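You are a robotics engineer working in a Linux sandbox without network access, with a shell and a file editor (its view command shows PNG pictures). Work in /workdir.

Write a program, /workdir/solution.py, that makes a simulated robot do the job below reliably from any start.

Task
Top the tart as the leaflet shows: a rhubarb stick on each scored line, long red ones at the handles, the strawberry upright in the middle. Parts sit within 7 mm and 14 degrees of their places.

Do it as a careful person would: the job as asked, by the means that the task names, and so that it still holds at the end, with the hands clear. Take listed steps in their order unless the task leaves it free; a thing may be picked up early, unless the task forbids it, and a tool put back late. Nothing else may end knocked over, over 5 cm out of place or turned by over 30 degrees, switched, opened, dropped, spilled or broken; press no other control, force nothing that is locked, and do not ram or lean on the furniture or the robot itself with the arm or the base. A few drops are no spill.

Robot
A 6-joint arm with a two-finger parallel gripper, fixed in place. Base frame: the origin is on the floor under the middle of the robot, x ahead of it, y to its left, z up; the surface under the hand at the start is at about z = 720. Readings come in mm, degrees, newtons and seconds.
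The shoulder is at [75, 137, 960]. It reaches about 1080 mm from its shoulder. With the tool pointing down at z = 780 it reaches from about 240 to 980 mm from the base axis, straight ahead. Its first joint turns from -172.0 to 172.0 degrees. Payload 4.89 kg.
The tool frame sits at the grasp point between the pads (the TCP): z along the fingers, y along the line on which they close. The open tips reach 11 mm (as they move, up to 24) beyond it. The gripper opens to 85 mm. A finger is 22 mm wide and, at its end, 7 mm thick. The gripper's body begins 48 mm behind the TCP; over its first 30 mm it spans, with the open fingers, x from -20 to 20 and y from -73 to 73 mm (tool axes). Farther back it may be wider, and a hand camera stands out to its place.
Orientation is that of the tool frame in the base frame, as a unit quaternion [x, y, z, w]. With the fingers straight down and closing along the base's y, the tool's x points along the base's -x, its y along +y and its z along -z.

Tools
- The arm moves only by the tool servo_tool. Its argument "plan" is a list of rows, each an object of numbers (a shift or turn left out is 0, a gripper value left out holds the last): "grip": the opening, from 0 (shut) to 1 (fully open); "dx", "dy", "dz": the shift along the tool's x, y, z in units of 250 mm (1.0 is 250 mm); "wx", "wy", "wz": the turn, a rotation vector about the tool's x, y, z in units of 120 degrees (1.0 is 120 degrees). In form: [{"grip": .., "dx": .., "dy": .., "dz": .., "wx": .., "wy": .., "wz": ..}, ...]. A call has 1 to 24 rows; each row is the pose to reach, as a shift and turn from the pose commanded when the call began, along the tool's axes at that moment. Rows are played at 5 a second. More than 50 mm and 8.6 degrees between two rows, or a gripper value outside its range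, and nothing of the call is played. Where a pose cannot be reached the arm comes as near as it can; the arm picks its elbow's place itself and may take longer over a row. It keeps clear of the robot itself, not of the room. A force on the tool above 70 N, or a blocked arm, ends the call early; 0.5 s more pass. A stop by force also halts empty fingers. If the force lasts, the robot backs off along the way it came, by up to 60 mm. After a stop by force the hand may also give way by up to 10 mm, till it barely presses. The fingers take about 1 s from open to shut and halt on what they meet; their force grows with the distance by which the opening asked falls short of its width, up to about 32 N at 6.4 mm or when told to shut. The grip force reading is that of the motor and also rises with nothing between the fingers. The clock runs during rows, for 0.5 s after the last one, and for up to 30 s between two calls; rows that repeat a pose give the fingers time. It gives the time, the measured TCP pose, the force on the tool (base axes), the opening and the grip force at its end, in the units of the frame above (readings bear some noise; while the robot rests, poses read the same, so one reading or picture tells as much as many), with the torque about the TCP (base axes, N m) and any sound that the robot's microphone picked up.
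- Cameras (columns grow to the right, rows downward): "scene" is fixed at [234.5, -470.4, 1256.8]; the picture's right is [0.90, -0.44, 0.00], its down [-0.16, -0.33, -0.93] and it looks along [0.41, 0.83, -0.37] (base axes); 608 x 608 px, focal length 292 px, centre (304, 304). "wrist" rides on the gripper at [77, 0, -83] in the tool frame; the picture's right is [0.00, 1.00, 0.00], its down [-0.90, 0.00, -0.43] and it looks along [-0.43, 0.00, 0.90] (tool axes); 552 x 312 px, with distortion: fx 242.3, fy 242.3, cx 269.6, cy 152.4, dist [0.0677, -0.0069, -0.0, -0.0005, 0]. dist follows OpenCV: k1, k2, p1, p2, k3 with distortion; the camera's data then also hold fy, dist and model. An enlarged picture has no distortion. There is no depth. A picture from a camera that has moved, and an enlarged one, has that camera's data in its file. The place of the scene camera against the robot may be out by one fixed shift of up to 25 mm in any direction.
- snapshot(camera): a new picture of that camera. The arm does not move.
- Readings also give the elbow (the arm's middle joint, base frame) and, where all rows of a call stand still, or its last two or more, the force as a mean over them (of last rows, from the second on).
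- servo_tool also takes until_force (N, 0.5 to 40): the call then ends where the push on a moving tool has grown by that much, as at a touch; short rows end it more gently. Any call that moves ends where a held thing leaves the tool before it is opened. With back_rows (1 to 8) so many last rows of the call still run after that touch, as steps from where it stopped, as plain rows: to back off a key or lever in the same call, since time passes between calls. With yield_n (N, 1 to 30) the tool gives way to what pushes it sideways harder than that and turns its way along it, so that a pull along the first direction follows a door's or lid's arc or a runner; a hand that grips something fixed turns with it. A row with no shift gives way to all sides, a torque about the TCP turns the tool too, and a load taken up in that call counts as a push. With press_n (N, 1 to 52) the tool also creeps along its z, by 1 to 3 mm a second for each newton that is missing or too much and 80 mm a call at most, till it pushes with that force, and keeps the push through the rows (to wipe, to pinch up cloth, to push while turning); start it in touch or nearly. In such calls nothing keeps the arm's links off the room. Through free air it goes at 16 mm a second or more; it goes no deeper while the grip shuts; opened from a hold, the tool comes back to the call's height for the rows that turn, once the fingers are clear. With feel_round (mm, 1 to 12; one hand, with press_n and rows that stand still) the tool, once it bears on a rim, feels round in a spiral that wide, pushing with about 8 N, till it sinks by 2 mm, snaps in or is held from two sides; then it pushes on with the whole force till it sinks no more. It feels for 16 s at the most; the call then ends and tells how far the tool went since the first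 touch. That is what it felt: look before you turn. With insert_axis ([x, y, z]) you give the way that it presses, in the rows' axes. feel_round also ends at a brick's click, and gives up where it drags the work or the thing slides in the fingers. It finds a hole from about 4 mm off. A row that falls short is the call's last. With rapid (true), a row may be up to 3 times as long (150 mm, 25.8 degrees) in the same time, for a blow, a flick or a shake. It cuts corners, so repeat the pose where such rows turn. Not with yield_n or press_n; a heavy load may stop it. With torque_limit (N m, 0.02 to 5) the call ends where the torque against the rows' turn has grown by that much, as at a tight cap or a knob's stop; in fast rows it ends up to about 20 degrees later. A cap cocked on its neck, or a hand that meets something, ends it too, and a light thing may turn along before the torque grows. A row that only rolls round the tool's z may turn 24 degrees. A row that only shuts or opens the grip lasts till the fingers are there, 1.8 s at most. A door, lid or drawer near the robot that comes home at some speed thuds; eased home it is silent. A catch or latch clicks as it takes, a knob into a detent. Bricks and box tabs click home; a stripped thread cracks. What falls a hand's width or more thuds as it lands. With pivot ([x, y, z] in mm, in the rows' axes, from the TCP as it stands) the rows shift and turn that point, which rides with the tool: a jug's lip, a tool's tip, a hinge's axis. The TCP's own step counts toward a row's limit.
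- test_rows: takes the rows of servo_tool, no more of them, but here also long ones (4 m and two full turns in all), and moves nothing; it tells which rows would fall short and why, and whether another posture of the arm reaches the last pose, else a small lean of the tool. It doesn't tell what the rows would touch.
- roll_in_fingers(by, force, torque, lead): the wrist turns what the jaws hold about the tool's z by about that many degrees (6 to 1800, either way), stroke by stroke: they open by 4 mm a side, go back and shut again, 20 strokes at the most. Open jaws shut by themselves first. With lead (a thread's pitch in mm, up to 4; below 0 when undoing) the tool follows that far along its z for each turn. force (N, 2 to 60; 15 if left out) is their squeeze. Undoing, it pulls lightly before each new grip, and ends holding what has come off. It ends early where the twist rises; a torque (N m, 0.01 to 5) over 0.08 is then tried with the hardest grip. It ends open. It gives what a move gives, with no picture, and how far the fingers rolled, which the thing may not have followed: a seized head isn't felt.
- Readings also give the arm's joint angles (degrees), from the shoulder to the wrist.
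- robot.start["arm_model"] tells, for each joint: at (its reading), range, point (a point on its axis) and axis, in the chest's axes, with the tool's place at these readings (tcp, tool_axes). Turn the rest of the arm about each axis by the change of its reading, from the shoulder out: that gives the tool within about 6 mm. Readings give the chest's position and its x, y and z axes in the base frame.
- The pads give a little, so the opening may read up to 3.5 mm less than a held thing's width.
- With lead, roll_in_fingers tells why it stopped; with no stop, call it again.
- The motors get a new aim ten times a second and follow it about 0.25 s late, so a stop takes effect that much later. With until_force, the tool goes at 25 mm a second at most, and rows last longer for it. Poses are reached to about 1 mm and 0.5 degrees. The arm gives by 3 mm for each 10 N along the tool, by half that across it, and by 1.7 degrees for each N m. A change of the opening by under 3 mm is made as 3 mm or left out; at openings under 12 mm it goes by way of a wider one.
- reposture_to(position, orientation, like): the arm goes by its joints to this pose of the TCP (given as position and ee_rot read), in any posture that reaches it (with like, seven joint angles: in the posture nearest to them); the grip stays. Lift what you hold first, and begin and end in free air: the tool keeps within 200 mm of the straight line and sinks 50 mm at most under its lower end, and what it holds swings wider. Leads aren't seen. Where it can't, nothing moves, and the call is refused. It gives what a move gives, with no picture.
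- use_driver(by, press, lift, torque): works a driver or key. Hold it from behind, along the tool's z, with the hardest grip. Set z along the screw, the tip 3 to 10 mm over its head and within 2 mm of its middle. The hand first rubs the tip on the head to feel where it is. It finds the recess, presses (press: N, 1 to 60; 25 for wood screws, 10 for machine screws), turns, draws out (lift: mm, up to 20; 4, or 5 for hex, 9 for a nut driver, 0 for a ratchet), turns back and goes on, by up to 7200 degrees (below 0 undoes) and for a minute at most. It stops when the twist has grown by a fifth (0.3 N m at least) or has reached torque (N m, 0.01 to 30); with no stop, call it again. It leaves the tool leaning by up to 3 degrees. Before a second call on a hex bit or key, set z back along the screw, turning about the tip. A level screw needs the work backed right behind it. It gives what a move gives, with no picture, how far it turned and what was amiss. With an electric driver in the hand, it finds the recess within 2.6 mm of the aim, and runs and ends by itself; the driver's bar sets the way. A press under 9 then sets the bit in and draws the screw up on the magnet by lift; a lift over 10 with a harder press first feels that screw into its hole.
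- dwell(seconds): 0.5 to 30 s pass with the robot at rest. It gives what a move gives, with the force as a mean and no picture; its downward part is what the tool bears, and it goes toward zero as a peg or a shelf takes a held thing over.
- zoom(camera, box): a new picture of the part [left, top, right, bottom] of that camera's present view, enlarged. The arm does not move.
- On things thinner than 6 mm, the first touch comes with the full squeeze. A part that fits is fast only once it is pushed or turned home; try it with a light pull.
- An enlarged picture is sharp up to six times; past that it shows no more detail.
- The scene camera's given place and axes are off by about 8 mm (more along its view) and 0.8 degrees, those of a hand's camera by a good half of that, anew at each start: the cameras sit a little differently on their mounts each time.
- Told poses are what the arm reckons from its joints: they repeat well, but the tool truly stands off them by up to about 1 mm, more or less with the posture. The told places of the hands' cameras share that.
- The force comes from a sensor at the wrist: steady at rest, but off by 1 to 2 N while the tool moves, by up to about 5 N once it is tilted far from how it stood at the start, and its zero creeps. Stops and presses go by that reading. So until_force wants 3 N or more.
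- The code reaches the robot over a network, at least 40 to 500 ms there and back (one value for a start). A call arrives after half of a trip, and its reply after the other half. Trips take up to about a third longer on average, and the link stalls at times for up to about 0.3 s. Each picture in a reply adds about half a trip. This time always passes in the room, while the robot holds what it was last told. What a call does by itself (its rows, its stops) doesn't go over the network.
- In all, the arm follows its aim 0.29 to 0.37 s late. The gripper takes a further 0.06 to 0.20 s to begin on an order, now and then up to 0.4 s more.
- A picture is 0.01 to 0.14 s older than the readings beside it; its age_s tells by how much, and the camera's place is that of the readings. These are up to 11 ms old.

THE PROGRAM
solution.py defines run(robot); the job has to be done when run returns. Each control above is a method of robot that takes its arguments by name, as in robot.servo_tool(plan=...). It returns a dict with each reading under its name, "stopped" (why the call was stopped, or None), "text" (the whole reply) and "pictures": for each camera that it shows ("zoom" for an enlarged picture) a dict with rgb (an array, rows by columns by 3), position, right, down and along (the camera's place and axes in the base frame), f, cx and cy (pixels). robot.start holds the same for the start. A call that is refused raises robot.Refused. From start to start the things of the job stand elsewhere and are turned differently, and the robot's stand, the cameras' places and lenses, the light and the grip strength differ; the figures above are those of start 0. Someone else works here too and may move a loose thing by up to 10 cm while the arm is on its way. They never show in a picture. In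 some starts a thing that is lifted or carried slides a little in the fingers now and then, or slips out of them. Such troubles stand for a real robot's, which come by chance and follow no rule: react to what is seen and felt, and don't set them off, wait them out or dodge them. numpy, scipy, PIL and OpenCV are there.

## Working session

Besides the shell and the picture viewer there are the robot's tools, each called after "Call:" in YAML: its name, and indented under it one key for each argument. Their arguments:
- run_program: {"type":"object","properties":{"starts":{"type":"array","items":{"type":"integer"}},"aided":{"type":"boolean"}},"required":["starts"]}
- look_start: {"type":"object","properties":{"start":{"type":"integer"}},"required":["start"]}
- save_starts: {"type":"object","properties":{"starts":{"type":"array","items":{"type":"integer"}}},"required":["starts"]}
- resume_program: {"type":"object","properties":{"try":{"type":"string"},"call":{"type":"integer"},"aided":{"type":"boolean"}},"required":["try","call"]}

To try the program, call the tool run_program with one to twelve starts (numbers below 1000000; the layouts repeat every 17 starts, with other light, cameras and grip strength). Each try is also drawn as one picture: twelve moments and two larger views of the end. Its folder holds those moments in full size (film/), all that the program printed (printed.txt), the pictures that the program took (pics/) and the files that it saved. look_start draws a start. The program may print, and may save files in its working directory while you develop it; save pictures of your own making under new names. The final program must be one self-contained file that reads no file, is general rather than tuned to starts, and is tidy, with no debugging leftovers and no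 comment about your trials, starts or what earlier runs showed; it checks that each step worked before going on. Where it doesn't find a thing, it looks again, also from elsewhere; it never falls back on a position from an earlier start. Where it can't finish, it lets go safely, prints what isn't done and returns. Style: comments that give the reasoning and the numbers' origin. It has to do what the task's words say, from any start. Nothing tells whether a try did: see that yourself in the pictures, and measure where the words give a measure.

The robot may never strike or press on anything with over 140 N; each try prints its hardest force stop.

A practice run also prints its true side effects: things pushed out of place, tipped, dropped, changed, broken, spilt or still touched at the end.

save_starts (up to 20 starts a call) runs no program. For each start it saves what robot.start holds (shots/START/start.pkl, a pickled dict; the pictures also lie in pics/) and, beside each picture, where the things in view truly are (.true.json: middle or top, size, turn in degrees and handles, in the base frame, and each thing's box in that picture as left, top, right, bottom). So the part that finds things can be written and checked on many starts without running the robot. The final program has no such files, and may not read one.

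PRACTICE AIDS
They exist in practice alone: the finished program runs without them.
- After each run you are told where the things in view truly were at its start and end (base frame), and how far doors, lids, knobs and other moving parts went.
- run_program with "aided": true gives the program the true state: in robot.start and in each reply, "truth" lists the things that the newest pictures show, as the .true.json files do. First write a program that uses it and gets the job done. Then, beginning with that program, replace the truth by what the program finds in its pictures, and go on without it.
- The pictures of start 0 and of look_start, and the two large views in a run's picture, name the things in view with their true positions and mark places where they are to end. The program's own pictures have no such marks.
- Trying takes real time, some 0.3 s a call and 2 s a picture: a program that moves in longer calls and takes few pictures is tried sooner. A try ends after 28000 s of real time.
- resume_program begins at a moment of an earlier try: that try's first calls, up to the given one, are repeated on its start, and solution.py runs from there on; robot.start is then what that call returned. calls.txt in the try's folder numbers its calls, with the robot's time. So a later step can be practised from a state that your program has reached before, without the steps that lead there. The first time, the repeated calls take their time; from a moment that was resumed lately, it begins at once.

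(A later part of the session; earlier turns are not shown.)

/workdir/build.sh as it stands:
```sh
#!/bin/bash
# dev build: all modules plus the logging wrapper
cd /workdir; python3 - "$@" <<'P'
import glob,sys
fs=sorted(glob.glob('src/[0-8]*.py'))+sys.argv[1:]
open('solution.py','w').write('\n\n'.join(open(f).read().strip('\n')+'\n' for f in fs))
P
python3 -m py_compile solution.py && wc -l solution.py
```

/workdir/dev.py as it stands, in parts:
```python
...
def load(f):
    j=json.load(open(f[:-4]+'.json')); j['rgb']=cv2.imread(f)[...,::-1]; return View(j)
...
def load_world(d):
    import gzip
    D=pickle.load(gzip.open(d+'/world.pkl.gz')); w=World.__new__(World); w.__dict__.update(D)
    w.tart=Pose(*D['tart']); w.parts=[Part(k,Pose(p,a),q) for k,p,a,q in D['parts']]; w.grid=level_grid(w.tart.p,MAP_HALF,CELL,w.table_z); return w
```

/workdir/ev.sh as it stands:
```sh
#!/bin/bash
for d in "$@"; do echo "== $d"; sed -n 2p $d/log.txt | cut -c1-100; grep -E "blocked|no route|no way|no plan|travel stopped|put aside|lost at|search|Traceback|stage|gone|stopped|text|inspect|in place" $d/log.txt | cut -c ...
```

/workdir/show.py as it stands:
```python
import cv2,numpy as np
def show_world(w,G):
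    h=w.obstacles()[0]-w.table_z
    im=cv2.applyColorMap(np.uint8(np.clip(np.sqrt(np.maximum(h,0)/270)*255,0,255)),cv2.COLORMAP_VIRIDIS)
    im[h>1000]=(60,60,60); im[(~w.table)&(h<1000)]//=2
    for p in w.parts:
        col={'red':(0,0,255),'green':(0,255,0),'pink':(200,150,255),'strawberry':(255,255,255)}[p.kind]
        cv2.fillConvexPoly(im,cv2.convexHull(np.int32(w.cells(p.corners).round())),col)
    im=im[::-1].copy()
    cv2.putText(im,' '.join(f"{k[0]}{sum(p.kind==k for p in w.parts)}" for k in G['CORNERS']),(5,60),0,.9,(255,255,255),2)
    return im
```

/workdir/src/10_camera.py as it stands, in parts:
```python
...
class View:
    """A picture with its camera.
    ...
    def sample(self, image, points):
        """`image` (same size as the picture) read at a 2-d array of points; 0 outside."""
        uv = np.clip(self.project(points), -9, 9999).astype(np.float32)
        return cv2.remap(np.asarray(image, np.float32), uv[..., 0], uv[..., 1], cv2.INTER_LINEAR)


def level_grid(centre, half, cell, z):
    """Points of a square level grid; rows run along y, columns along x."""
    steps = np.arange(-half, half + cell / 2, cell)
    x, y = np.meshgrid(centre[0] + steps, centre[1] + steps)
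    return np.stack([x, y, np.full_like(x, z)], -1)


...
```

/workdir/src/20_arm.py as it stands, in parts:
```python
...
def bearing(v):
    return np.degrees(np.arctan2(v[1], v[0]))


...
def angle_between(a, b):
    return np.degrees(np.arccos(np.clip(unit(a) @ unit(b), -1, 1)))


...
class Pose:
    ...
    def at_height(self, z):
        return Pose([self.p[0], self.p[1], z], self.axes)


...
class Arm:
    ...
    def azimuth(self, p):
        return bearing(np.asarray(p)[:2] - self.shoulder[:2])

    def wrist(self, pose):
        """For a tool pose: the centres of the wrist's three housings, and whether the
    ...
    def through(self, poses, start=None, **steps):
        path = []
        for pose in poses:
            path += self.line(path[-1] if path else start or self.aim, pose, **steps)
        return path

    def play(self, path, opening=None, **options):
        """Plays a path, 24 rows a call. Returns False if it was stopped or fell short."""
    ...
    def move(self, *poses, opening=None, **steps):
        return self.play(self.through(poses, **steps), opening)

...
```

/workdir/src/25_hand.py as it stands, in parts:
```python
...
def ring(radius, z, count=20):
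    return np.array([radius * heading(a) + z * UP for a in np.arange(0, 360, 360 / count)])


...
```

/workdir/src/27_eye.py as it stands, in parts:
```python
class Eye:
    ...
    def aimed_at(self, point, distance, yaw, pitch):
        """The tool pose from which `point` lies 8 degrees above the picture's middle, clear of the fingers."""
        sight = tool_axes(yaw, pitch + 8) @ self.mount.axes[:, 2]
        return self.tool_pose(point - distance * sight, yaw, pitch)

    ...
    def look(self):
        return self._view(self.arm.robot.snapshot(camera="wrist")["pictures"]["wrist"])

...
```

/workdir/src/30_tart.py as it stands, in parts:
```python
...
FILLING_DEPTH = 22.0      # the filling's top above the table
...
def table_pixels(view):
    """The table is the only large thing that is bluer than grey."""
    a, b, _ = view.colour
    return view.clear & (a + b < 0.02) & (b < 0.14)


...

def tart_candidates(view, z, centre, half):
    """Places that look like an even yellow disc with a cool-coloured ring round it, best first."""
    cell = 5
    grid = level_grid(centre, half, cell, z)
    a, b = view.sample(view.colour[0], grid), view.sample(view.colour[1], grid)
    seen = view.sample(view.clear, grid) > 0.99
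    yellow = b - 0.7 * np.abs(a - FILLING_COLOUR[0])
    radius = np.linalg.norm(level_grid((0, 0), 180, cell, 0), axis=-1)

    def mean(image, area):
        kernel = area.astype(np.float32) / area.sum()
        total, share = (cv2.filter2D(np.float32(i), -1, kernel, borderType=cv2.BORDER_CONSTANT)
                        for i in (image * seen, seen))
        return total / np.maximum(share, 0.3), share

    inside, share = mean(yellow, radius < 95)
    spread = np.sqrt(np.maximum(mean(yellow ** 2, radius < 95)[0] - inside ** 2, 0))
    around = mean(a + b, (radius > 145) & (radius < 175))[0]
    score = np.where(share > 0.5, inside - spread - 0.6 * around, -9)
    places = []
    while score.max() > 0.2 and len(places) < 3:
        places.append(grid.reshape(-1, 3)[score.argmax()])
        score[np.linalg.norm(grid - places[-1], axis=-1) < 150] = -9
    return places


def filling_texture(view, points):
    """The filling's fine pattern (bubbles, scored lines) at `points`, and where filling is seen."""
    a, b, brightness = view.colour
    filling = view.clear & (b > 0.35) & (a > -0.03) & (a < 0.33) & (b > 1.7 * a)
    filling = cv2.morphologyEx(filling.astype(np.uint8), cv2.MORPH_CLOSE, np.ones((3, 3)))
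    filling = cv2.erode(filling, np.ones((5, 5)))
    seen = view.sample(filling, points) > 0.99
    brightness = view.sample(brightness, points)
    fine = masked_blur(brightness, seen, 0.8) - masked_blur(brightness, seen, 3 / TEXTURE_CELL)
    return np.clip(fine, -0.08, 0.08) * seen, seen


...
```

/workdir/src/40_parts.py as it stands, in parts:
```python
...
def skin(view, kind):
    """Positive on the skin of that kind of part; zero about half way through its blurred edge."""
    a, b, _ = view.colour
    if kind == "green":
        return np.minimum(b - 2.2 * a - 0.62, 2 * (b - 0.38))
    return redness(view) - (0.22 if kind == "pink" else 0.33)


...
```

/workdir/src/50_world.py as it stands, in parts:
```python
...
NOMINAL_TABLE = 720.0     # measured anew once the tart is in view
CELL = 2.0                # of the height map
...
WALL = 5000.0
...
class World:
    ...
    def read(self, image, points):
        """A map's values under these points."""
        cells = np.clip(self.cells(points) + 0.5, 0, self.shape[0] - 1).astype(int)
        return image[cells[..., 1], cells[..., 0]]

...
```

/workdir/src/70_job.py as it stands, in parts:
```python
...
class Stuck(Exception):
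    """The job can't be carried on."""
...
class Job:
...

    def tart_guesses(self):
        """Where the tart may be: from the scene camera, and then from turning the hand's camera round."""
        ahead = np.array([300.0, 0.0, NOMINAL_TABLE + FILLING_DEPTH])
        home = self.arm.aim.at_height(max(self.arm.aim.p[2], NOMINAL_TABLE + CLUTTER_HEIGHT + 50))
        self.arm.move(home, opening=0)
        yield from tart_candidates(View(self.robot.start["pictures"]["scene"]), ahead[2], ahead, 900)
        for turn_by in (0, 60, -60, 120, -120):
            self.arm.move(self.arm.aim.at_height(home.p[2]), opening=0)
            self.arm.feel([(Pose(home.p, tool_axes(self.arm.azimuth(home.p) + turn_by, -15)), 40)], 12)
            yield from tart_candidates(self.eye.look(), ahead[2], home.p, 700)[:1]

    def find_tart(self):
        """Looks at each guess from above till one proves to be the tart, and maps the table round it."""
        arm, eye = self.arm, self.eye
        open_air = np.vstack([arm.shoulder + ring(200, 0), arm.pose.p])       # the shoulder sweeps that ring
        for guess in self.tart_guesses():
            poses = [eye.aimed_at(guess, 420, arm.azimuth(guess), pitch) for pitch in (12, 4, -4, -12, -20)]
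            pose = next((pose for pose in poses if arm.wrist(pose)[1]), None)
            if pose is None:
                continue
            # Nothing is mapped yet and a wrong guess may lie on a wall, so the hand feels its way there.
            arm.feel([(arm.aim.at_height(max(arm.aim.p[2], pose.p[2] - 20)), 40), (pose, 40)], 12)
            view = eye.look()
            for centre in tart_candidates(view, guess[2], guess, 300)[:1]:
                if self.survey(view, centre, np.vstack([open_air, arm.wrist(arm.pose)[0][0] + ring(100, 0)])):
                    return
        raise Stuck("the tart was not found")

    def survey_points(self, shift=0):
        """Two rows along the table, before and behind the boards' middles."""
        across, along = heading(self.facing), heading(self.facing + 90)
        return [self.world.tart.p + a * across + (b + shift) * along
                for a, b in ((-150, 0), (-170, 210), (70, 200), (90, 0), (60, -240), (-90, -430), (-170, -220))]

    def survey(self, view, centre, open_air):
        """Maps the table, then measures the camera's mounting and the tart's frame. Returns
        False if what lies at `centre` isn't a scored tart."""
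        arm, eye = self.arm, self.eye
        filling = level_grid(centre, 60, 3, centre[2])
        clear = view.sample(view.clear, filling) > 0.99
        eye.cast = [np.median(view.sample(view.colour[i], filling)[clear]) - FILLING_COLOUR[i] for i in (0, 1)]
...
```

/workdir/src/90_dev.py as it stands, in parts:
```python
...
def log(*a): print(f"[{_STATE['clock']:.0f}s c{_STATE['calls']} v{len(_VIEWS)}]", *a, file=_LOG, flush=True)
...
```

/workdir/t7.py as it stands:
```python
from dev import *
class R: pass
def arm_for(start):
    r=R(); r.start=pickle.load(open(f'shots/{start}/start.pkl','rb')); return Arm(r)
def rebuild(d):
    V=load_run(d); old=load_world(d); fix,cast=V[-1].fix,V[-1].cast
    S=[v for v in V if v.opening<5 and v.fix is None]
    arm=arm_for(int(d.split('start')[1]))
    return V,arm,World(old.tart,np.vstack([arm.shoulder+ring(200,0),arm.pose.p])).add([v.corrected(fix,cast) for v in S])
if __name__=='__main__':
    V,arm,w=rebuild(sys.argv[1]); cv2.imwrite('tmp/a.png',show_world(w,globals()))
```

View /workdir/tmp/a.png

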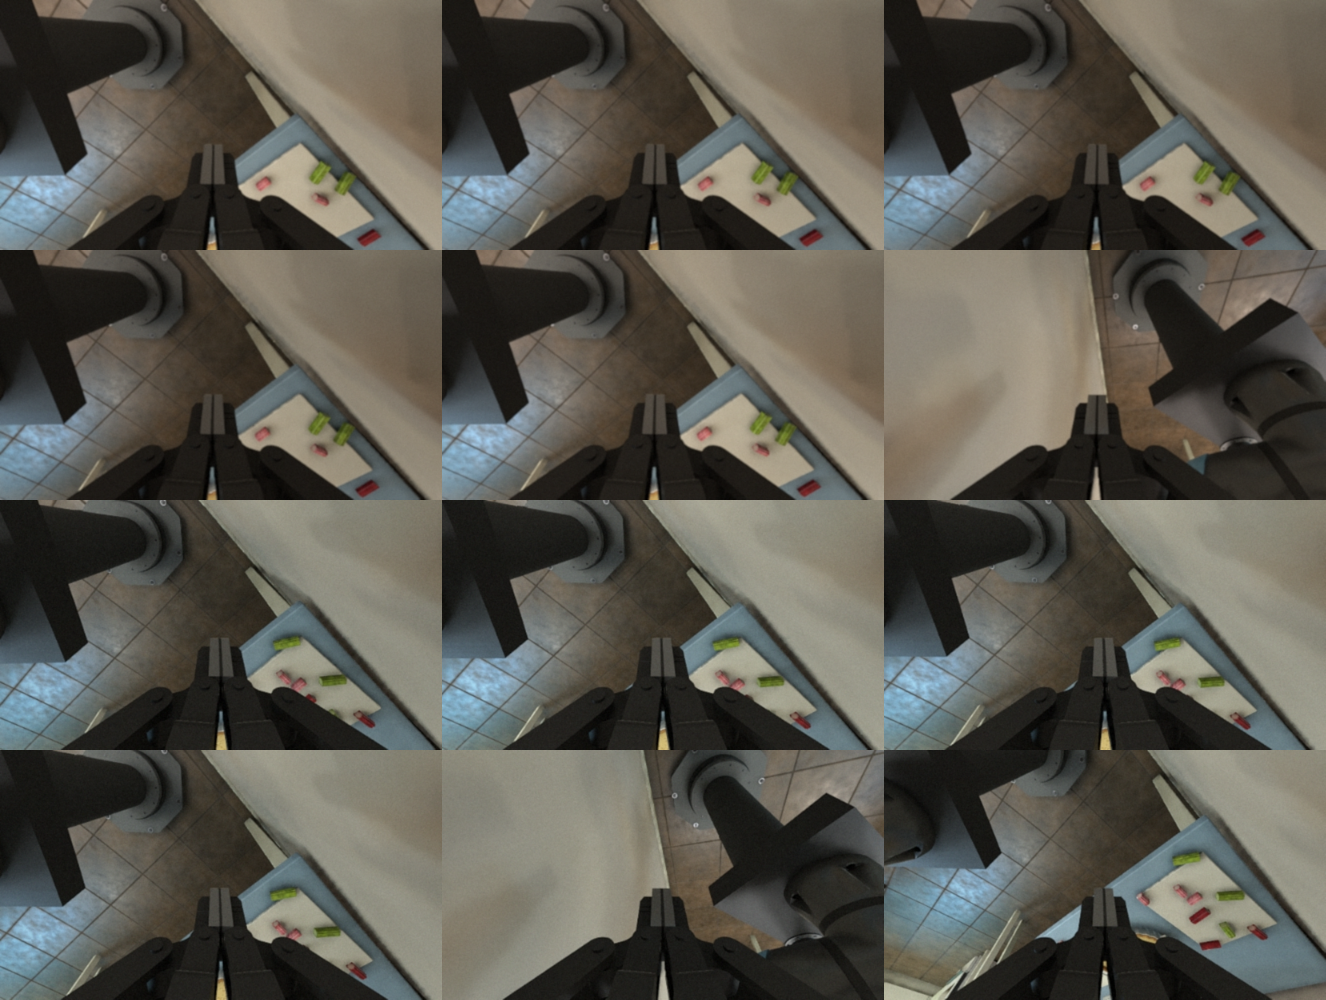

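View /workdir/tmp/b.png

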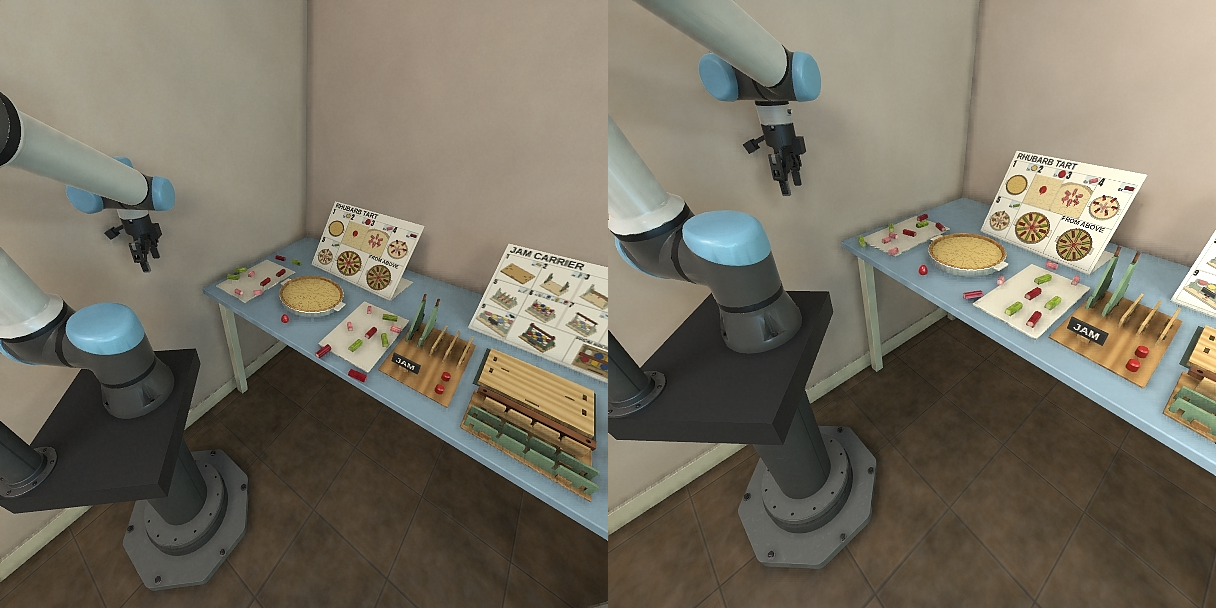

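```bash
cd /workdir && python3 - <<'E'
p='src/70_job.py'
s=open(p).read()
a=s.index('    def tart_guesses(self):'); b=s.index('    def survey_points(')
s=s[:a]+'''    def tart_guesses(self):
        """Where the tart may be, by the scene camera. If that misses it, the places where it sees most
        of the table come next; and as the arm may have hidden the tart, it looks again after each move."""
        below = np.r_[self.arm.shoulder[:2], NOMINAL_TABLE + FILLING_DEPTH]
        scene = View(self.robot.start["pictures"]["scene"])
        yield from tart_candidates(scene, below, 1100)
        places = below + ring(700, 0)
        table = scene.sample(table_pixels(scene), places[:, None] + ring(100, 0)).mean(1)
        for place in places[np.argsort(-table)[:4]]:
            yield place
            yield from tart_candidates(View(self.robot.snapshot(camera="scene")["pictures"]["scene"]), below, 1100)[:1]

    def grope(self, pose):
        """Goes to `pose` with no map: up first, over all that stands on the table, and feeling for walls."""
        arm = self.arm
        path = arm.through([arm.aim.at_height(max(arm.aim.p[2], pose.p[2] - 20)), pose])
        # Such a call also ends where the robot is in its own way. A plain one slides past that.
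        if not arm.play(path, 0, until_force=12) and not arm.reading["stopped"]:
            arm.move(pose, opening=0, step=6, step_angle=3)

    def find_tart(self):
        """Looks at each guess from above till one proves to be the tart, and maps the table round it."""
        arm, eye = self.arm, self.eye
        open_air = np.vstack([arm.shoulder + ring(200, 0), arm.pose.p])       # the shoulder sweeps that ring

        def look_at(point):
            poses = [eye.aimed_at(point, 420, arm.azimuth(point), pitch) for pitch in (12, 4, -4, -12, -20)]
            for pose in [pose for pose in poses if arm.wrist(pose)[1]][:1]:
                self.grope(pose)
            view = eye.look()
            return view, next(iter(tart_candidates(view, point, 450)), None)

        for guess in self.tart_guesses():
            view, centre = look_at(guess)
            if centre is not None and np.linalg.norm(centre - guess) > 80:
                view, centre = look_at(centre)
            if centre is not None and self.survey(view, centre, np.vstack([open_air, arm.wrist(arm.pose)[0][0] + ring(100, 0)])):
                return
        raise Stuck("the tart was not found")

'''+s[b:]
open(p,'w').write(s)
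p='src/30_tart.py'
s=open(p).read()
s=s.replace('''def tart_candidates(view, z, centre, half):
    """Places that look like an even yellow disc with a cool-coloured ring round it, best first."""
    cell = 5
    grid = level_grid(centre, half, cell, z)''','''def tart_candidates(view, centre, half):
    """Places level with `centre`, and up to `half` mm to each side of it, that look like an
    even yellow disc with a cool-coloured ring round it; best first."""
    cell = 5
    grid = level_grid(centre, half, cell, centre[2])''')
open(p,'w').write(s)
E
./build.sh src/90_dev.py; cat > t17.py <<'E'
from t7 import *
for d in sorted(glob.glob('runs/0[23][0-9]_*'))[-45:]:
    f=d+'/pics/000_scene.png'
    if not os.path.exists(f): continue
    scene=load(f); below=np.array([60,0,742.])
    c=tart_candidates(scene,below,1100)
    places = below + ring(700, 0)
    table = scene.sample(table_pixels(scene), places[:, None] + ring(100, 0)).mean(1)
    o=np.argsort(-table)[:4]
    t=load_world(d).tart.p if os.path.exists(d+'/world.pkl.gz') else np.zeros(3)
    print(d[5:],[round(np.linalg.norm(x-t)) for x in c],'| az',round(bearing(t-below)),[(round(bearing(places[i]-below)),round(float(table[i]),2),round(np.linalg.norm(places[i]-t))) for i in o])
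E
python3 t17.py
```

```text
1843 solution.py
020_start2 [23, 743] | az 43 [(108, 0.52, 721), (0, 0.51, 501), (126, 0.46, 890), (36, 0.31, 102)]
023_start11 [10, 728] | az 48 [(0, 0.42, 548), (-18, 0.4, 734), (36, 0.4, 148), (54, 0.27, 89)]
023_start2 [23, 743] | az 43 [(108, 0.52, 721), (0, 0.51, 501), (126, 0.46, 890), (36, 0.31, 102)]
024_start17 [24, 747] | az 43 [(0, 0.48, 502), (36, 0.33, 102), (-18, 0.3, 691), (108, 0.25, 721)]
024_start18 [27, 761] | az 48 [(108, 0.6, 703), (0, 0.44, 565), (126, 0.3, 883), (36, 0.29, 142)]
024_start19 [26, 739] | az 43 [(108, 0.99, 721), (0, 0.5, 501), (-18, 0.3, 690), (36, 0.3, 102)]
024_start32 [5] | az -45 [(-54, 0.39, 116), (-90, 0.3, 516), (-36, 0.3, 120), (126, 0.2, 1344)]
025_start20 [22] | az 48 [(-18, 0.81, 758), (0, 0.66, 564), (-36, 0.4, 932), (54, 0.38, 78)]
025_start21 [69, 734] | az 51 [(108, 1.0, 691), (72, 0.62, 266), (54, 0.4, 62), (36, 0.4, 200)]
025_start22 [17] | az -9 [(-54, 0.31, 529), (-18, 0.25, 107), (0, 0.2, 112), (-36, 0.14, 322)]
025_start23 [7] | az 43 [(-18, 0.7, 689), (0, 0.55, 501), (-36, 0.48, 862), (36, 0.3, 102)]
025_start24 [54, 752] | az 39 [(0, 0.35, 455), (36, 0.35, 62), (-18, 0.2, 647), (18, 0.16, 252)]
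025_start25 [53, 723] | az 52 [(90, 0.5, 460), (0, 0.42, 612), (36, 0.29, 192), (72, 0.24, 247)]
026_start24 [54, 752] | az 39 [(0, 0.35, 455), (36, 0.35, 62), (-18, 0.2, 647), (18, 0.16, 252)]
026_start26 [34, 748] | az 57 [(0, 0.45, 645), (126, 0.39, 777), (36, 0.37, 245), (162, 0.35, 1084)]
026_start27 [65, 739] | az 44 [(108, 0.79, 745), (0, 0.33, 518), (90, 0.3, 551), (36, 0.26, 92)]
026_start29 [45, 735] | az 43 [(108, 0.65, 720), (0, 0.55, 501), (126, 0.3, 889), (36, 0.28, 103)]
026_start31 [59, 749] | az 53 [(108, 0.99, 609), (36, 0.46, 214), (0, 0.26, 587), (126, 0.25, 781)]
026_start33 [16, 728] | az 48 [(0, 0.38, 548), (-18, 0.3, 733), (126, 0.28, 851), (36, 0.27, 148)]
027_start28 [1047, 1270] | az 180 [(0, 0.42, 1062), (-18, 0.21, 1060), (90, 0.17, 1022), (36, 0.15, 1055)]
027_start30 [1067, 1255] | az 180 [(126, 1.0, 997), (144, 0.73, 988), (0, 0.33, 1062), (36, 0.29, 1055)]
027_start41 [1011, 1327] | az 180 [(0, 0.35, 1062), (54, 0.32, 1046), (-18, 0.3, 1060), (36, 0.22, 1055)]
027_start44 [1058, 1323] | az 180 [(0, 0.43, 1062), (18, 0.24, 1060), (54, 0.21, 1046), (36, 0.2, 1055)]
027_start48 [990] | az 180 [(54, 0.51, 1046), (-18, 0.5, 1060), (36, 0.49, 1055), (72, 0.45, 1034)]
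027_start50 [1116, 1298] | az 180 [(90, 0.5, 1022), (72, 0.48, 1034), (0, 0.33, 1062), (54, 0.3, 1046)]
028_start41 [12, 739] | az 39 [(0, 0.35, 454), (54, 0.32, 182), (-18, 0.3, 647), (36, 0.22, 61)]
029_start28 [53, 733] | az 48 [(0, 0.42, 549), (-18, 0.21, 735), (90, 0.17, 487), (36, 0.15, 149)]
029_start30 [23, 755] | az 56 [(126, 1.0, 812), (144, 0.73, 982), (0, 0.33, 660), (36, 0.29, 242)]
029_start44 [20, 724] | az 43 [(0, 0.43, 518), (18, 0.24, 308), (54, 0.21, 128), (36, 0.2, 91)]
029_start48 [16] | az 53 [(54, 0.51, 97), (-18, 0.5, 761), (36, 0.49, 214), (72, 0.45, 236)]
029_start50 [165, 736] | az 48 [(90, 0.5, 487), (72, 0.48, 287), (0, 0.33, 548), (54, 0.3, 89)]
029_start54 [49, 757] | az 48 [(108, 1.0, 702), (0, 0.44, 565), (36, 0.25, 142), (126, 0.21, 883)]
030_start51 [1039, 1313] | az 180 [(0, 0.51, 1062), (144, 0.5, 988), (36, 0.42, 1055), (-18, 0.3, 1060)]
030_start52 [24] | az 48 [(-18, 0.96, 759), (-36, 0.81, 933), (0, 0.6, 566), (54, 0.34, 77)]
030_start53 [1060] | az 180 [(126, 1.0, 997), (0, 0.44, 1062), (36, 0.3, 1055), (108, 0.25, 1009)]
030_start55 [23, 737] | az 51 [(72, 0.45, 265), (54, 0.38, 62), (0, 0.35, 631), (90, 0.28, 483)]
030_start56 [5, 718] | az -9 [(90, 0.85, 1058), (-18, 0.33, 105), (-54, 0.3, 527), (108, 0.3, 1186)]
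030_start57 [22, 743] | az 43 [(0, 0.46, 501), (-18, 0.3, 690), (36, 0.26, 102), (126, 0.15, 890)]
030_start59 [63, 751] | az 52 [(72, 0.31, 246), (0, 0.3, 613), (54, 0.29, 27), (36, 0.2, 193)]
030_start60 [71] | az 57 [(126, 0.87, 776), (0, 0.35, 645), (108, 0.3, 592), (36, 0.2, 246)]
030_start62 [14, 747] | az 48 [(126, 0.49, 851), (0, 0.4, 549), (36, 0.35, 148), (90, 0.33, 487)]
030_start63 [70, 737] | az 44 [(126, 0.64, 889), (0, 0.54, 502), (108, 0.35, 720), (-18, 0.3, 690)]
030_start66 [18] | az -45 [(-90, 0.56, 514), (-54, 0.43, 115), (-36, 0.25, 121), (36, 0.25, 879)]
```

```bash
cd /workdir && python3 - <<'E'
p='src/70_job.py'
s=open(p).read()
a=s.index('    def tart_guesses(self):'); b=s.index('    def grope(')
s=s[:a]+'''    def tart_guesses(self):
        """Where the tart may be, by the scene camera. If that misses it, places along the table come
        next; and as the arm may have hidden the tart, the scene camera looks again after each move."""
        below = np.r_[self.arm.shoulder[:2], NOMINAL_TABLE + FILLING_DEPTH]
        scene = View(self.robot.start["pictures"]["scene"])
        yield from tart_candidates(scene, below, 1100)
        for place in table_places(scene, below):
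            yield place
            yield from tart_candidates(View(self.robot.snapshot(camera="scene")["pictures"]["scene"]), below, 1100)[:1]

'''+s[b:]
open(p,'w').write(s)
p='src/30_tart.py'
s=open(p).read()
s=s.replace('''def filling_texture(''','''def table_places(view, centre):
    """Up to three places spread along the table, level with `centre` and within easy reach of it.
    The table is the largest blue piece of the picture; the robot's caps are blue as well."""
    blue = table_pixels(view)
    pieces, _ = ndimage.label(ndimage.binary_dilation(blue, iterations=3))
    table = blue & (pieces == np.bincount(pieces[blue], minlength=1).argmax())
    grid = level_grid(centre, 800, 10, centre[2])
    points = grid[(view.sample(table, grid) > 0.5) & (np.linalg.norm(grid - centre, axis=-1) < 800)]
    points = sorted(points, key=lambda point: bearing(point - centre))
    return [points[int(share * len(points))] for share in (0.5, 0.8, 0.2) if points]


def filling_texture(''',1)
open(p,'w').write(s)
E
./build.sh src/90_dev.py; cat > t17.py <<'E'
from t7 import *
for d in sorted(glob.glob('runs/0[23][0-9]_*'))[-45:]:
    f=d+'/pics/000_scene.png'
    if not os.path.exists(d+'/world.pkl.gz'): continue
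    scene=load(f); below=np.array([60,0,742.])
    w=load_world(d); t=w.tart.p
    dist=ndimage.distance_transform_edt(w.fixed<WALL)*CELL
    print(d[5:],'| az',round(bearing(t-below)),[(round(bearing(p-below)),round(np.linalg.norm(p-t)),int(w.read(w.table,p)),round(w.read(dist,p))) for p in table_places(scene,below)])
E
python3 t17.py
```

```text
1853 solution.py
020_start2 | az 43 [(72, 343, 0, 194), (126, 761, 0, 0), (-9, 613, 1, 39)]
023_start11 | az 48 [(56, 154, 1, 355), (100, 527, 0, 30), (7, 429, 0, 232)]
023_start2 | az 43 [(72, 330, 0, 187), (126, 780, 0, 0), (-8, 580, 0, 68)]
024_start17 | az 43 [(54, 186, 1, 310), (90, 482, 0, 0), (16, 329, 0, 328)]
024_start18 | az 48 [(32, 261, 1, 427), (55, 148, 1, 339), (5, 487, 1, 171)]
024_start19 | az 43 [(33, 260, 0, 439), (59, 179, 1, 247), (2, 451, 1, 182)]
024_start32 | az -45 [(-51, 208, 1, 446), (-31, 163, 1, 253), (-74, 373, 1, 350)]
025_start20 | az 48 [(3, 498, 0, 160), (52, 198, 1, 370), (-20, 799, 0, 0)]
025_start21 | az 51 [(44, 197, 1, 487), (67, 199, 1, 212), (13, 468, 1, 214)]
025_start22 | az -9 [(-20, 244, 0, 431), (2, 198, 1, 280), (-39, 346, 0, 272)]
025_start23 | az 43 [(28, 185, 1, 505), (58, 182, 1, 260), (-19, 701, 0, 0)]
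025_start24 | az 39 [(29, 118, 1, 484), (52, 151, 1, 255), (4, 385, 1, 244)]
025_start25 | az 52 [(68, 275, 0, 271), (99, 593, 0, 0), (12, 454, 0, 201)]
026_start24 | az 39 [(29, 118, 1, 485), (52, 151, 1, 255), (4, 385, 1, 246)]
026_start26 | az 57 [(123, 614, 0, 44), (155, 1012, 0, 0), (90, 620, 0, 291)]
026_start27 | az 44 [(33, 214, 1, 476), (58, 268, 0, 275), (9, 401, 1, 252)]
026_start29 | az 43 [(33, 228, 1, 455), (57, 257, 1, 297), (2, 454, 1, 184)]
026_start31 | az 53 [(72, 265, 0, 275), (111, 536, 0, 0), (23, 332, 0, 245)]
026_start33 | az 48 [(56, 184, 1, 345), (94, 465, 0, 49), (14, 375, 1, 293)]
028_start41 | az 39 [(27, 162, 1, 444), (50, 200, 1, 297), (-1, 442, 1, 193)]
029_start28 | az 48 [(53, 225, 1, 414), (89, 435, 0, 174), (9, 410, 1, 390)]
029_start30 | az 56 [(125, 731, 0, 0), (137, 962, 0, 0), (74, 642, 0, 303)]
029_start44 | az 43 [(33, 135, 1, 502), (59, 200, 1, 240), (8, 411, 1, 394)]
029_start48 | az 53 [(37, 246, 1, 434), (63, 136, 1, 327), (-12, 656, 0, 0)]
029_start50 | az 48 [(62, 173, 1, 232), (92, 501, 0, 0), (20, 299, 1, 512)]
029_start54 | az 48 [(36, 145, 1, 523), (58, 268, 0, 319), (7, 472, 1, 651)]
030_start52 | az 48 [(-5, 614, 0, 77), (35, 155, 1, 501), (-29, 798, 0, 0)]
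030_start55 | az 51 [(64, 167, 1, 243), (92, 544, 0, 128), (24, 369, 0, 603)]
030_start56 | az -9 [(91, 902, 0, 0), (102, 1146, 0, 0), (-83, 681, 0, 23)]
030_start57 | az 43 [(34, 173, 1, 486), (60, 271, 0, 274), (3, 427, 1, 275)]
030_start59 | az 52 [(42, 119, 1, 462), (65, 165, 1, 256), (10, 492, 1, 525)]
030_start60 | az 57 [(44, 186, 1, 348), (69, 143, 1, 277), (8, 527, 1, 150)]
030_start62 | az 48 [(57, 238, 1, 346), (90, 483, 0, 0), (14, 370, 0, 328)]
030_start63 | az 44 [(33, 133, 1, 418), (57, 226, 1, 291), (0, 485, 1, 206)]
030_start66 | az -45 [(-52, 110, 1, 344), (-30, 168, 1, 253), (-76, 345, 0, 351)]
```

```bash
cd /workdir && cat > t17.py <<'E'
from t7 import *
out=[]
for d in sorted(glob.glob('runs/0[23][0-9]_*'))[-45:]:
    f=d+'/pics/000_scene.png'
    if not os.path.exists(d+'/world.pkl.gz'): continue
    scene=load(f); below=np.array([60,0,742.])
    w=load_world(d); t=w.tart.p
    ps=below+ring(650,0,120)
    ang=np.array([angle_between(p-scene.position,scene.axes[:,2]) for p in ps]); p=ps[ang.argmin()]
    out.append((d[14:],round(bearing(p-below)-bearing(t-below)),round(np.linalg.norm(p-t))))
print(out)
E
python3 t17.py
```

```text
[('2', -25, 286), ('11', 18, 205), ('2', -25, 286), ('17', 41, 450), ('18', -18, 213), ('19', 8, 85), ('32', -18, 201), ('20', 9, 120), ('21', -12, 181), ('22', -3, 50), ('23', -16, 185), ('24', 12, 134), ('25', -43, 495), ('24', 12, 134), ('26', -18, 200), ('27', 1, 50), ('29', 14, 153), ('31', 4, 64), ('33', 3, 36), ('41', 0, 2), ('28', -9, 101), ('30', 13, 168), ('44', 29, 335), ('48', 13, 150), ('50', -30, 334), ('54', 9, 120), ('52', -6, 83), ('55', 24, 304), ('56', 18, 217), ('57', 20, 220), ('59', 23, 277), ('60', 15, 177), ('62', 12, 137), ('63', 19, 220), ('66', -15, 166)]
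```

```bash
cd /workdir && cat > t17.py <<'E'
from t7 import *
out=[]
for d in sorted(glob.glob('runs/0[23][0-9]_*'))[-45:]:
    f=d+'/pics/000_scene.png'
    if not os.path.exists(d+'/world.pkl.gz'): continue
    scene=load(f); below=np.array([60,0,742.])
    w=load_world(d); t=w.tart.p
    g=level_grid(below,900,5,742)
    P=g[(scene.sample(skin(scene,'green'),g)>0)&(np.linalg.norm(g-below,axis=-1)<900)]
    if not len(P): out.append((d[14:],None)); continue
    az=np.array([bearing(p-below) for p in P])-bearing(t-below)
    out.append((d[14:],len(P),np.round(np.percentile(az,[5,50,95])).astype(int).tolist(),round(np.linalg.norm(P.mean(0)-t))))
print(*out,sep='\n')
E
python3 t17.py
```

```text
('2', 201, [-28, 21, 36], 77)
('11', 221, [-29, 34, 37], 156)
('2', 201, [-28, 21, 36], 77)
('17', 343, [-29, 16, 34], 82)
('18', 311, [-29, -20, 30], 63)
('19', 216, [-28, -18, 36], 40)
('32', 359, [-55, -28, 35], 135)
('20', 294, [-35, -19, 37], 71)
('21', 230, [-26, -18, 33], 77)
('22', 288, [-33, 22, 32], 72)
('23', 164, [-28, 20, 34], 112)
('24', 292, [-26, 22, 36], 91)
('25', 190, [-26, 29, 35], 118)
('24', 292, [-26, 22, 36], 91)
('26', 216, [-35, 19, 34], 64)
('27', 229, [-22, 19, 35], 49)
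('29', 272, [-29, -16, 32], 11)
('31', 242, [-29, 30, 37], 118)
('33', 258, [-27, 19, 38], 86)
('41', 282, [-29, 22, 36], 79)
('28', 223, [-51, 33, 36], 159)
('30', 320, [-28, -19, 29], 13)
('44', 201, [-23, 20, 36], 85)
('48', 335, [-34, -12, 36], 42)
('50', 294, [-21, -13, 39], 106)
('54', 194, [-26, 26, 35], 93)
('52', 271, [-34, -18, 32], 46)
('55', 118, [-27, -20, 33], 170)
('56', 321, [-34, 22, 33], 103)
('57', 261, [-27, 18, 33], 16)
('59', 180, [-27, -20, 33], 64)
('60', 517, [-33, -21, 32], 70)
('62', 301, [-29, 21, 35], 108)
('63', 205, [-28, -16, 34], 9)
('66', 289, [-32, 19, 38], 81)
```

```bash
cd /workdir && python3 - <<'E'
p='src/30_tart.py'
s=open(p).read()
a=s.index('def table_places('); b=s.index('def filling_texture(')
open(p,'w').write(s[:a]+s[b:])
p='src/70_job.py'
s=open(p).read()
a=s.index('    def tart_guesses(self):'); b=s.index('    def grope(')
s=s[:a]+'''    def tart_guesses(self):
        """Where the tart may be: where a camera sees something like it, or else amid the green sticks,
        which lie on both sides of it. The arm may hide it, so both cameras look again once that has moved."""
        below = np.r_[self.arm.shoulder[:2], NOMINAL_TABLE + FILLING_DEPTH]
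        grid = level_grid(below, 900, 5, below[2])
        in_reach = np.linalg.norm(grid - below, axis=-1) < 900
        for _ in range(2):
            for view in (View(self.robot.snapshot(camera="scene")["pictures"]["scene"]), self.eye.look()):
                yield from tart_candidates(view, below, 1100)[:1]
                green = grid[in_reach & (view.sample(view.clear * skin(view, "green"), grid) > 0)]
                if len(green):
                    yield green.mean(0)

'''+s[b:]
open(p,'w').write(s)
E
cat > src/91_test.py <<'E'
_tc = tart_candidates
def tart_candidates(view, centre, half):
    return [] if half > 1000 and _STATE['skip'] else _tc(view, centre, half)
def _only(self):
    _STATE['skip'] = int(self.arm.pose.p[1] * 10) % 2
    log('skip', _STATE['skip']); self.find_tart(); self.slots = []
Job.run = _only
E
sed -i 's/if not os.path.basename(f).startswith(.000.)\]/if not os.path.basename(f).startswith("000") and "scene" not in f]/' dev.py
./build.sh src/90_dev.py src/91_test.py
```

```text
1853 solution.py
```

Call:
run_program:
  starts: [51,53,28,26]
  aided: true

```text
start 51: the program ran to its end; ended at 84 s after 35 calls; force stops 0; side effects: none; picture: runs/031_start51/film.png
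truly, at the start (base frame, mm): long red rhubarb stick middle [416.0, 630.0, 736.0], turned 51.0 degrees; long green rhubarb stick middle [210.0, 614.0, 736.0], turned 162.0 degrees; long red rhubarb stick middle [532.0, 148.0, 733.0], turned 32.0 degrees; long green rhubarb stick middle [496.0, 735.0, 728.0], turned 134.0 degrees; long red rhubarb stick middle [421.0, 785.0, 728.0], turned -34.0 degrees; long green rhubarb stick middle [737.0, 173.0, 736.0], turned 78.0 degrees; long red rhubarb stick middle [703.0, 212.0, 736.0], turned -137.0 degrees; long green rhubarb stick middle [238.0, 675.0, 734.0], turned -22.0 degrees; long red rhubarb stick middle [615.0, 46.0, 728.0], turned 143.0 degrees; long green rhubarb stick middle [637.0, 159.0, 736.0], turned -141.0 degrees; long red rhubarb stick middle [349.0, 563.0, 736.0], turned 52.0 degrees; long green rhubarb stick middle [793.0, 283.0, 736.0], turned -22.0 degrees; short pink rhubarb stick middle [319.0, 487.0, 736.0], turned -172.0 degrees; short pink rhubarb stick middle [640.0, 250.0, 736.0], turned 85.0 degrees; short pink rhubarb stick middle [732.0, 332.0, 736.0], turned 72.0 degrees; short pink rhubarb stick middle [791.0, 220.0, 736.0], turned -37.0 degrees
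truly, at the end (base frame, mm): long red rhubarb stick middle [416.0, 630.0, 736.0], turned 51.0 degrees; long green rhubarb stick middle [210.0, 614.0, 736.0], turned 162.0 degrees; long red rhubarb stick middle [532.0, 148.0, 733.0], turned 32.0 degrees; long green rhubarb stick middle [496.0, 735.0, 728.0], turned 134.0 degrees; long red rhubarb stick middle [421.0, 785.0, 728.0], turned -34.0 degrees; long green rhubarb stick middle [737.0, 173.0, 736.0], turned 78.0 degrees; long red rhubarb stick middle [703.0, 212.0, 736.0], turned -137.0 degrees; long green rhubarb stick middle [238.0, 675.0, 734.0], turned -22.0 degrees; long red rhubarb stick middle [615.0, 46.0, 728.0], turned 143.0 degrees; long green rhubarb stick middle [637.0, 159.0, 736.0], turned -141.0 degrees; long red rhubarb stick middle [349.0, 563.0, 736.0], turned 52.0 degrees; long green rhubarb stick middle [793.0, 283.0, 736.0], turned -22.0 degrees; short pink rhubarb stick middle [319.0, 487.0, 736.0], turned -172.0 degrees; short pink rhubarb stick middle [640.0, 250.0, 736.0], turned 85.0 degrees; short pink rhubarb stick middle [732.0, 332.0, 736.0], turned 72.0 degrees; short pink rhubarb stick middle [791.0, 220.0, 736.0], turned -37.0 degrees
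Not done: everything
clock 83.2 calls 35 views 15 cpu 26

start 53: the program ran to its end; ended at 76 s after 34 calls; force stops 0; side effects: none; picture: runs/031_start53/film.png
truly, at the start (base frame, mm): long red rhubarb stick middle [453.0, 659.0, 736.0], turned -65.0 degrees; long green rhubarb stick middle [168.0, 533.0, 733.0], turned -70.0 degrees; long red rhubarb stick middle [525.0, 221.0, 732.0], turned -164.0 degrees; long green rhubarb stick middle [382.0, 682.0, 736.0], turned 40.0 degrees; long red rhubarb stick middle [382.0, 751.0, 736.0], turned -129.0 degrees; long green rhubarb stick middle [728.0, 184.0, 736.0], turned 43.0 degrees; long red rhubarb stick middle [688.0, 224.0, 736.0], turned 40.0 degrees; long green rhubarb stick middle [263.0, 648.0, 736.0], turned 98.0 degrees; long red rhubarb stick middle [661.0, 117.0, 736.0], turned 53.0 degrees; long green rhubarb stick middle [621.0, 157.0, 736.0], turned 42.0 degrees; long red rhubarb stick middle [336.0, 602.0, 736.0], turned 149.0 degrees; long green rhubarb stick middle [736.0, 298.0, 736.0], turned -150.0 degrees; short pink rhubarb stick middle [287.0, 458.0, 736.0], turned -137.0 degrees; short pink rhubarb stick middle [613.0, 291.0, 733.0], turned 68.0 degrees; short pink rhubarb stick middle [792.0, 389.0, 728.0], turned -45.0 degrees; short pink rhubarb stick middle [827.0, 292.0, 736.0], turned -123.0 degrees
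truly, at the end (base frame, mm): long red rhubarb stick middle [453.0, 659.0, 736.0], turned -65.0 degrees; long green rhubarb stick middle [168.0, 533.0, 733.0], turned -70.0 degrees; long red rhubarb stick middle [525.0, 221.0, 732.0], turned -164.0 degrees; long green rhubarb stick middle [382.0, 682.0, 736.0], turned 40.0 degrees; long red rhubarb stick middle [382.0, 751.0, 736.0], turned -129.0 degrees; long green rhubarb stick middle [728.0, 184.0, 736.0], turned 43.0 degrees; long red rhubarb stick middle [688.0, 224.0, 736.0], turned 40.0 degrees; long green rhubarb stick middle [263.0, 648.0, 736.0], turned 98.0 degrees; long red rhubarb stick middle [661.0, 117.0, 736.0], turned 53.0 degrees; long green rhubarb stick middle [621.0, 157.0, 736.0], turned 42.0 degrees; long red rhubarb stick middle [336.0, 602.0, 736.0], turned 149.0 degrees; long green rhubarb stick middle [736.0, 298.0, 736.0], turned -150.0 degrees; short pink rhubarb stick middle [287.0, 458.0, 736.0], turned -137.0 degrees; short pink rhubarb stick middle [613.0, 291.0, 733.0], turned 68.0 degrees; short pink rhubarb stick middle [792.0, 389.0, 728.0], turned -45.0 degrees; short pink rhubarb stick middle [827.0, 292.0, 736.0], turned -123.0 degrees
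Not done: everything
clock 75.5 calls 34 views 15 cpu 25

start 28: the program ran to its end; ended at 65 s after 30 calls; force stops 0; side effects: none; picture: runs/031_start28/film.png
truly, at the start (base frame, mm): long red rhubarb stick middle [383.0, 676.0, 736.0], turned 57.0 degrees; long green rhubarb stick middle [140.0, 571.0, 736.0], turned 14.0 degrees; long red rhubarb stick middle [448.0, 302.0, 728.0], turned 115.0 degrees; long green rhubarb stick middle [342.0, 732.0, 736.0], turned -1.0 degrees; long red rhubarb stick middle [269.0, 754.0, 736.0], turned 25.0 degrees; long green rhubarb stick middle [693.0, 219.0, 736.0], turned 43.0 degrees; long red rhubarb stick middle [652.0, 260.0, 736.0], turned 40.0 degrees; long green rhubarb stick middle [155.0, 654.0, 733.0], turned -153.0 degrees; long red rhubarb stick middle [643.0, 175.0, 736.0], turned 38.0 degrees; long green rhubarb stick middle [585.0, 192.0, 736.0], turned 42.0 degrees; long red rhubarb stick middle [337.0, 628.0, 736.0], turned -117.0 degrees; long green rhubarb stick middle [750.0, 388.0, 735.0], turned 100.0 degrees; short pink rhubarb stick middle [218.0, 447.0, 728.0], turned 132.0 degrees; short pink rhubarb stick middle [596.0, 285.0, 736.0], turned 10.0 degrees; short pink rhubarb stick middle [663.0, 335.0, 736.0], turned 130.0 degrees; short pink rhubarb stick middle [282.0, 664.0, 736.0], turned -174.0 degrees
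truly, at the end (base frame, mm): long red rhubarb stick middle [383.0, 676.0, 736.0], turned 57.0 degrees; long green rhubarb stick middle [140.0, 571.0, 736.0], turned 14.0 degrees; long red rhubarb stick middle [448.0, 302.0, 728.0], turned 115.0 degrees; long green rhubarb stick middle [342.0, 732.0, 736.0], turned -1.0 degrees; long red rhubarb stick middle [269.0, 754.0, 736.0], turned 25.0 degrees; long green rhubarb stick middle [693.0, 219.0, 736.0], turned 43.0 degrees; long red rhubarb stick middle [652.0, 260.0, 736.0], turned 40.0 degrees; long green rhubarb stick middle [155.0, 654.0, 733.0], turned -153.0 degrees; long red rhubarb stick middle [643.0, 175.0, 736.0], turned 38.0 degrees; long green rhubarb stick middle [585.0, 192.0, 736.0], turned 42.0 degrees; long red rhubarb stick middle [337.0, 628.0, 736.0], turned -117.0 degrees; long green rhubarb stick middle [750.0, 388.0, 735.0], turned 100.0 degrees; short pink rhubarb stick middle [218.0, 447.0, 728.0], turned 132.0 degrees; short pink rhubarb stick middle [596.0, 285.0, 736.0], turned 10.0 degrees; short pink rhubarb stick middle [663.0, 335.0, 736.0], turned 130.0 degrees; short pink rhubarb stick middle [783.0, 310.0, 736.0], turned 123.0 degrees
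Not done: everything
clock 65.0 calls 30 views 15 cpu 28

start 26: the program ran to its end; ended at 71 s after 30 calls; force stops 0; side effects: none; picture: runs/031_start26/film.png
truly, at the start (base frame, mm): long red rhubarb stick middle [288.0, 709.0, 736.0], turned -148.0 degrees; long green rhubarb stick middle [63.0, 693.0, 736.0], turned 77.0 degrees; long red rhubarb stick middle [405.0, 329.0, 728.0], turned -171.0 degrees; long green rhubarb stick middle [262.0, 767.0, 736.0], turned 36.0 degrees; long green rhubarb stick middle [621.0, 304.0, 736.0], turned 45.0 degrees; long red rhubarb stick middle [559.0, 339.0, 736.0], turned -92.0 degrees; long green rhubarb stick middle [123.0, 728.0, 736.0], turned 139.0 degrees; long red rhubarb stick middle [580.0, 248.0, 736.0], turned -36.0 degrees; long green rhubarb stick middle [502.0, 185.0, 728.0], turned -4.0 degrees; long red rhubarb stick middle [258.0, 641.0, 736.0], turned 43.0 degrees; long green rhubarb stick middle [672.0, 436.0, 736.0], turned -38.0 degrees; short pink rhubarb stick middle [199.0, 585.0, 736.0], turned 96.0 degrees; short pink rhubarb stick middle [729.0, 398.0, 736.0], turned 161.0 degrees; short pink rhubarb stick middle [84.0, 610.0, 736.0], turned -39.0 degrees; strawberry middle [271.0, 458.0, 735.0], turned -170.0 degrees; pastry board middle [198.0, 704.0, 724.0], turned -45.0 degrees
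truly, at the end (base frame, mm): long red rhubarb stick middle [288.0, 709.0, 736.0], turned -148.0 degrees; long green rhubarb stick middle [63.0, 693.0, 736.0], turned 77.0 degrees; long red rhubarb stick middle [405.0, 329.0, 728.0], turned -171.0 degrees; long green rhubarb stick middle [262.0, 767.0, 736.0], turned 36.0 degrees; long red rhubarb stick middle [382.0, 857.0, 728.0], turned -125.0 degrees; long green rhubarb stick middle [621.0, 304.0, 736.0], turned 45.0 degrees; long red rhubarb stick middle [559.0, 339.0, 736.0], turned -92.0 degrees; long green rhubarb stick middle [123.0, 728.0, 736.0], turned 139.0 degrees; long red rhubarb stick middle [580.0, 248.0, 736.0], turned -36.0 degrees; long green rhubarb stick middle [502.0, 185.0, 728.0], turned -4.0 degrees; long red rhubarb stick middle [258.0, 641.0, 736.0], turned 43.0 degrees; long green rhubarb stick middle [672.0, 436.0, 736.0], turned -38.0 degrees; short pink rhubarb stick middle [560.0, 423.0, 736.0], turned 153.0 degrees; short pink rhubarb stick middle [602.0, 451.0, 736.0], turned 52.0 degrees; short pink rhubarb stick middle [729.0, 398.0, 736.0], turned 161.0 degrees; short pink rhubarb stick middle [207.0, 734.0, 736.0], turned -76.0 degrees
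Not done: everything
clock 70.4 calls 30 views 15 cpu 23
```

```bash
cd /workdir && for d in runs/031_*; do echo $d; cut -c1-190 $d/log.txt; done; ./ev.sh runs/030_start{52,55,56,57,59,60,62,63,66} | grep -v "plan stage"
```

```text
runs/031_start26
[0s c0 v0] skip 1
[70s c30 v15] calibrated [-2.  -2.7 -8.9] [0.06, 0.29, -0.24] 0.12 7 6 tart [424.9 551.5 742. ] 134.9
[70s c30 v15] parts {'strawberry': 1, 'pink': 6, 'red': 6, 'green': 6}
[70s c30 v15] drift [0.7 0.9 1.1]
runs/031_start28
[0s c0 v0] skip 0
[65s c30 v15] calibrated [ 4.2 -2.4 -1. ] [-0.28, 0.13, 0.11] 0.1 8 6 tart [494.9 481.1 742.3] 134.9
[65s c30 v15] parts {'strawberry': 1, 'pink': 6, 'red': 6, 'green': 6}
[65s c30 v15] drift [0.8 1.3 1.5]
runs/031_start51
[0s c0 v0] skip 0
[4s c3 v1]   text: ot's body; short by 7.0 mm and 0.0 degrees) | joints allow a turn about the tool's z of: [90.0, -250.0] | chest position: [-0.1, 0.1, 960.0] | chest axes: [[1.0, 0.0, 0.0]
[83s c35 v15] calibrated [1.2 0.6 0.4] [-0.02, 0.12, -0.24] 0.14 8 6 tart [530.7 445.5 742.2] 135.1
[83s c35 v15] parts {'strawberry': 1, 'pink': 6, 'red': 6, 'green': 6}
[83s c35 v15] drift [0.5 1.1 1.2]
runs/031_start53
[0s c0 v0] skip 0
[3s c3 v1]   text: 's body; short by 11.0 mm and 0.0 degrees) | joints allow a turn about the tool's z of: [100.0, -250.0] | chest position: [-0.0, 0.0, 960.0] | chest axes: [[1.0, 0.0, 0.0]
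[76s c34 v15] calibrated [-1.7  5.   4.1] [0.09, -0.13, 0.29] 0.19 8 6 tart [530.1 446.6 742.8] 134.6
[76s c34 v15] parts {'strawberry': 1, 'pink': 6, 'red': 6, 'green': 6}
[76s c34 v15] drift [0.9 1.8 2.5]
== runs/030_start52
[73s c29 v14] parts {'strawberry': 1, 'pink': 6, 'red': 6, 'green': 6}
[783s c314 v98] inspect
== runs/030_start55
[63s c29 v14] parts {'strawberry': 1, 'pink': 6, 'red': 6, 'green': 6}
[691s c312 v96] inspect
== runs/030_start56
[60s c29 v14] parts {'strawberry': 1, 'pink': 6, 'red': 6, 'green': 6}
[710s c345 v108] inspect
== runs/030_start57
[58s c29 v14] parts {'strawberry': 1, 'pink': 6, 'red': 6, 'green': 6}
[629s c310 v97] inspect
== runs/030_start59
[66s c29 v14] parts {'strawberry': 1, 'pink': 6, 'red': 6, 'green': 6}
[729s c335 v102]   stopped: stopped in row 9: the held thing left the tool; the commanded pose is now the measured one [508.0, 536.3, 837.4]
[729s c335 v102]   travel stopped [508.  536.3 837.4] [0.5, 0.0, 0.4]
[729s c335 v102]   lost at [508.  536.3 837.4] 13.2
[729s c335 v102] inspect
[770s c361 v115]   in place already
[805s c375 v119] inspect
== runs/030_start60
[70s c27 v13] parts {'strawberry': 1, 'pink': 6, 'red': 6, 'green': 6}
[244s c109 v36]   stopped: stopped in row 5: the held thing left the tool; the commanded pose is now the measured one [262.9, 684.9, 788.5]
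[244s c109 v36]   travel stopped [262.9 684.9 788.5] [0.3, 0.4, 0.1]
[244s c109 v36]   lost at [262.9 684.9 788.5] 11.0
[706s c324 v99] inspect
== runs/030_start62
[50s c29 v14] parts {'strawberry': 1, 'pink': 6, 'red': 6, 'green': 6}
[664s c324 v100]   stopped: stopped in row 5: the held thing left the tool; the commanded pose is now the measured one [182.8, 561.2, 806.6]
[664s c324 v100]   travel stopped [182.8 561.2 806.6] [0.4, -0.1, -0.1]
[664s c324 v100]   lost at [182.8 561.2 806.6] 13.7
[762s c365 v112] inspect
== runs/030_start63
[56s c29 v14] parts {'strawberry': 1, 'pink': 6, 'red': 6, 'green': 6}
[669s c320 v99]   stopped: stopped in row 6: the held thing left the tool; the commanded pose is now the measured one [407.8, 541.1, 792.0]
[669s c320 v99]   travel stopped [407.8 541.1 792. ] [-0.4, 0.2, -0.3]
[669s c320 v99]   lost at [407.8 541.1 792. ] 14.8
[766s c364 v112] inspect
== runs/030_start66
[60s c29 v14] parts {'strawberry': 1, 'pink': 6, 'red': 6, 'green': 6}
[756s c342 v103] inspect
```

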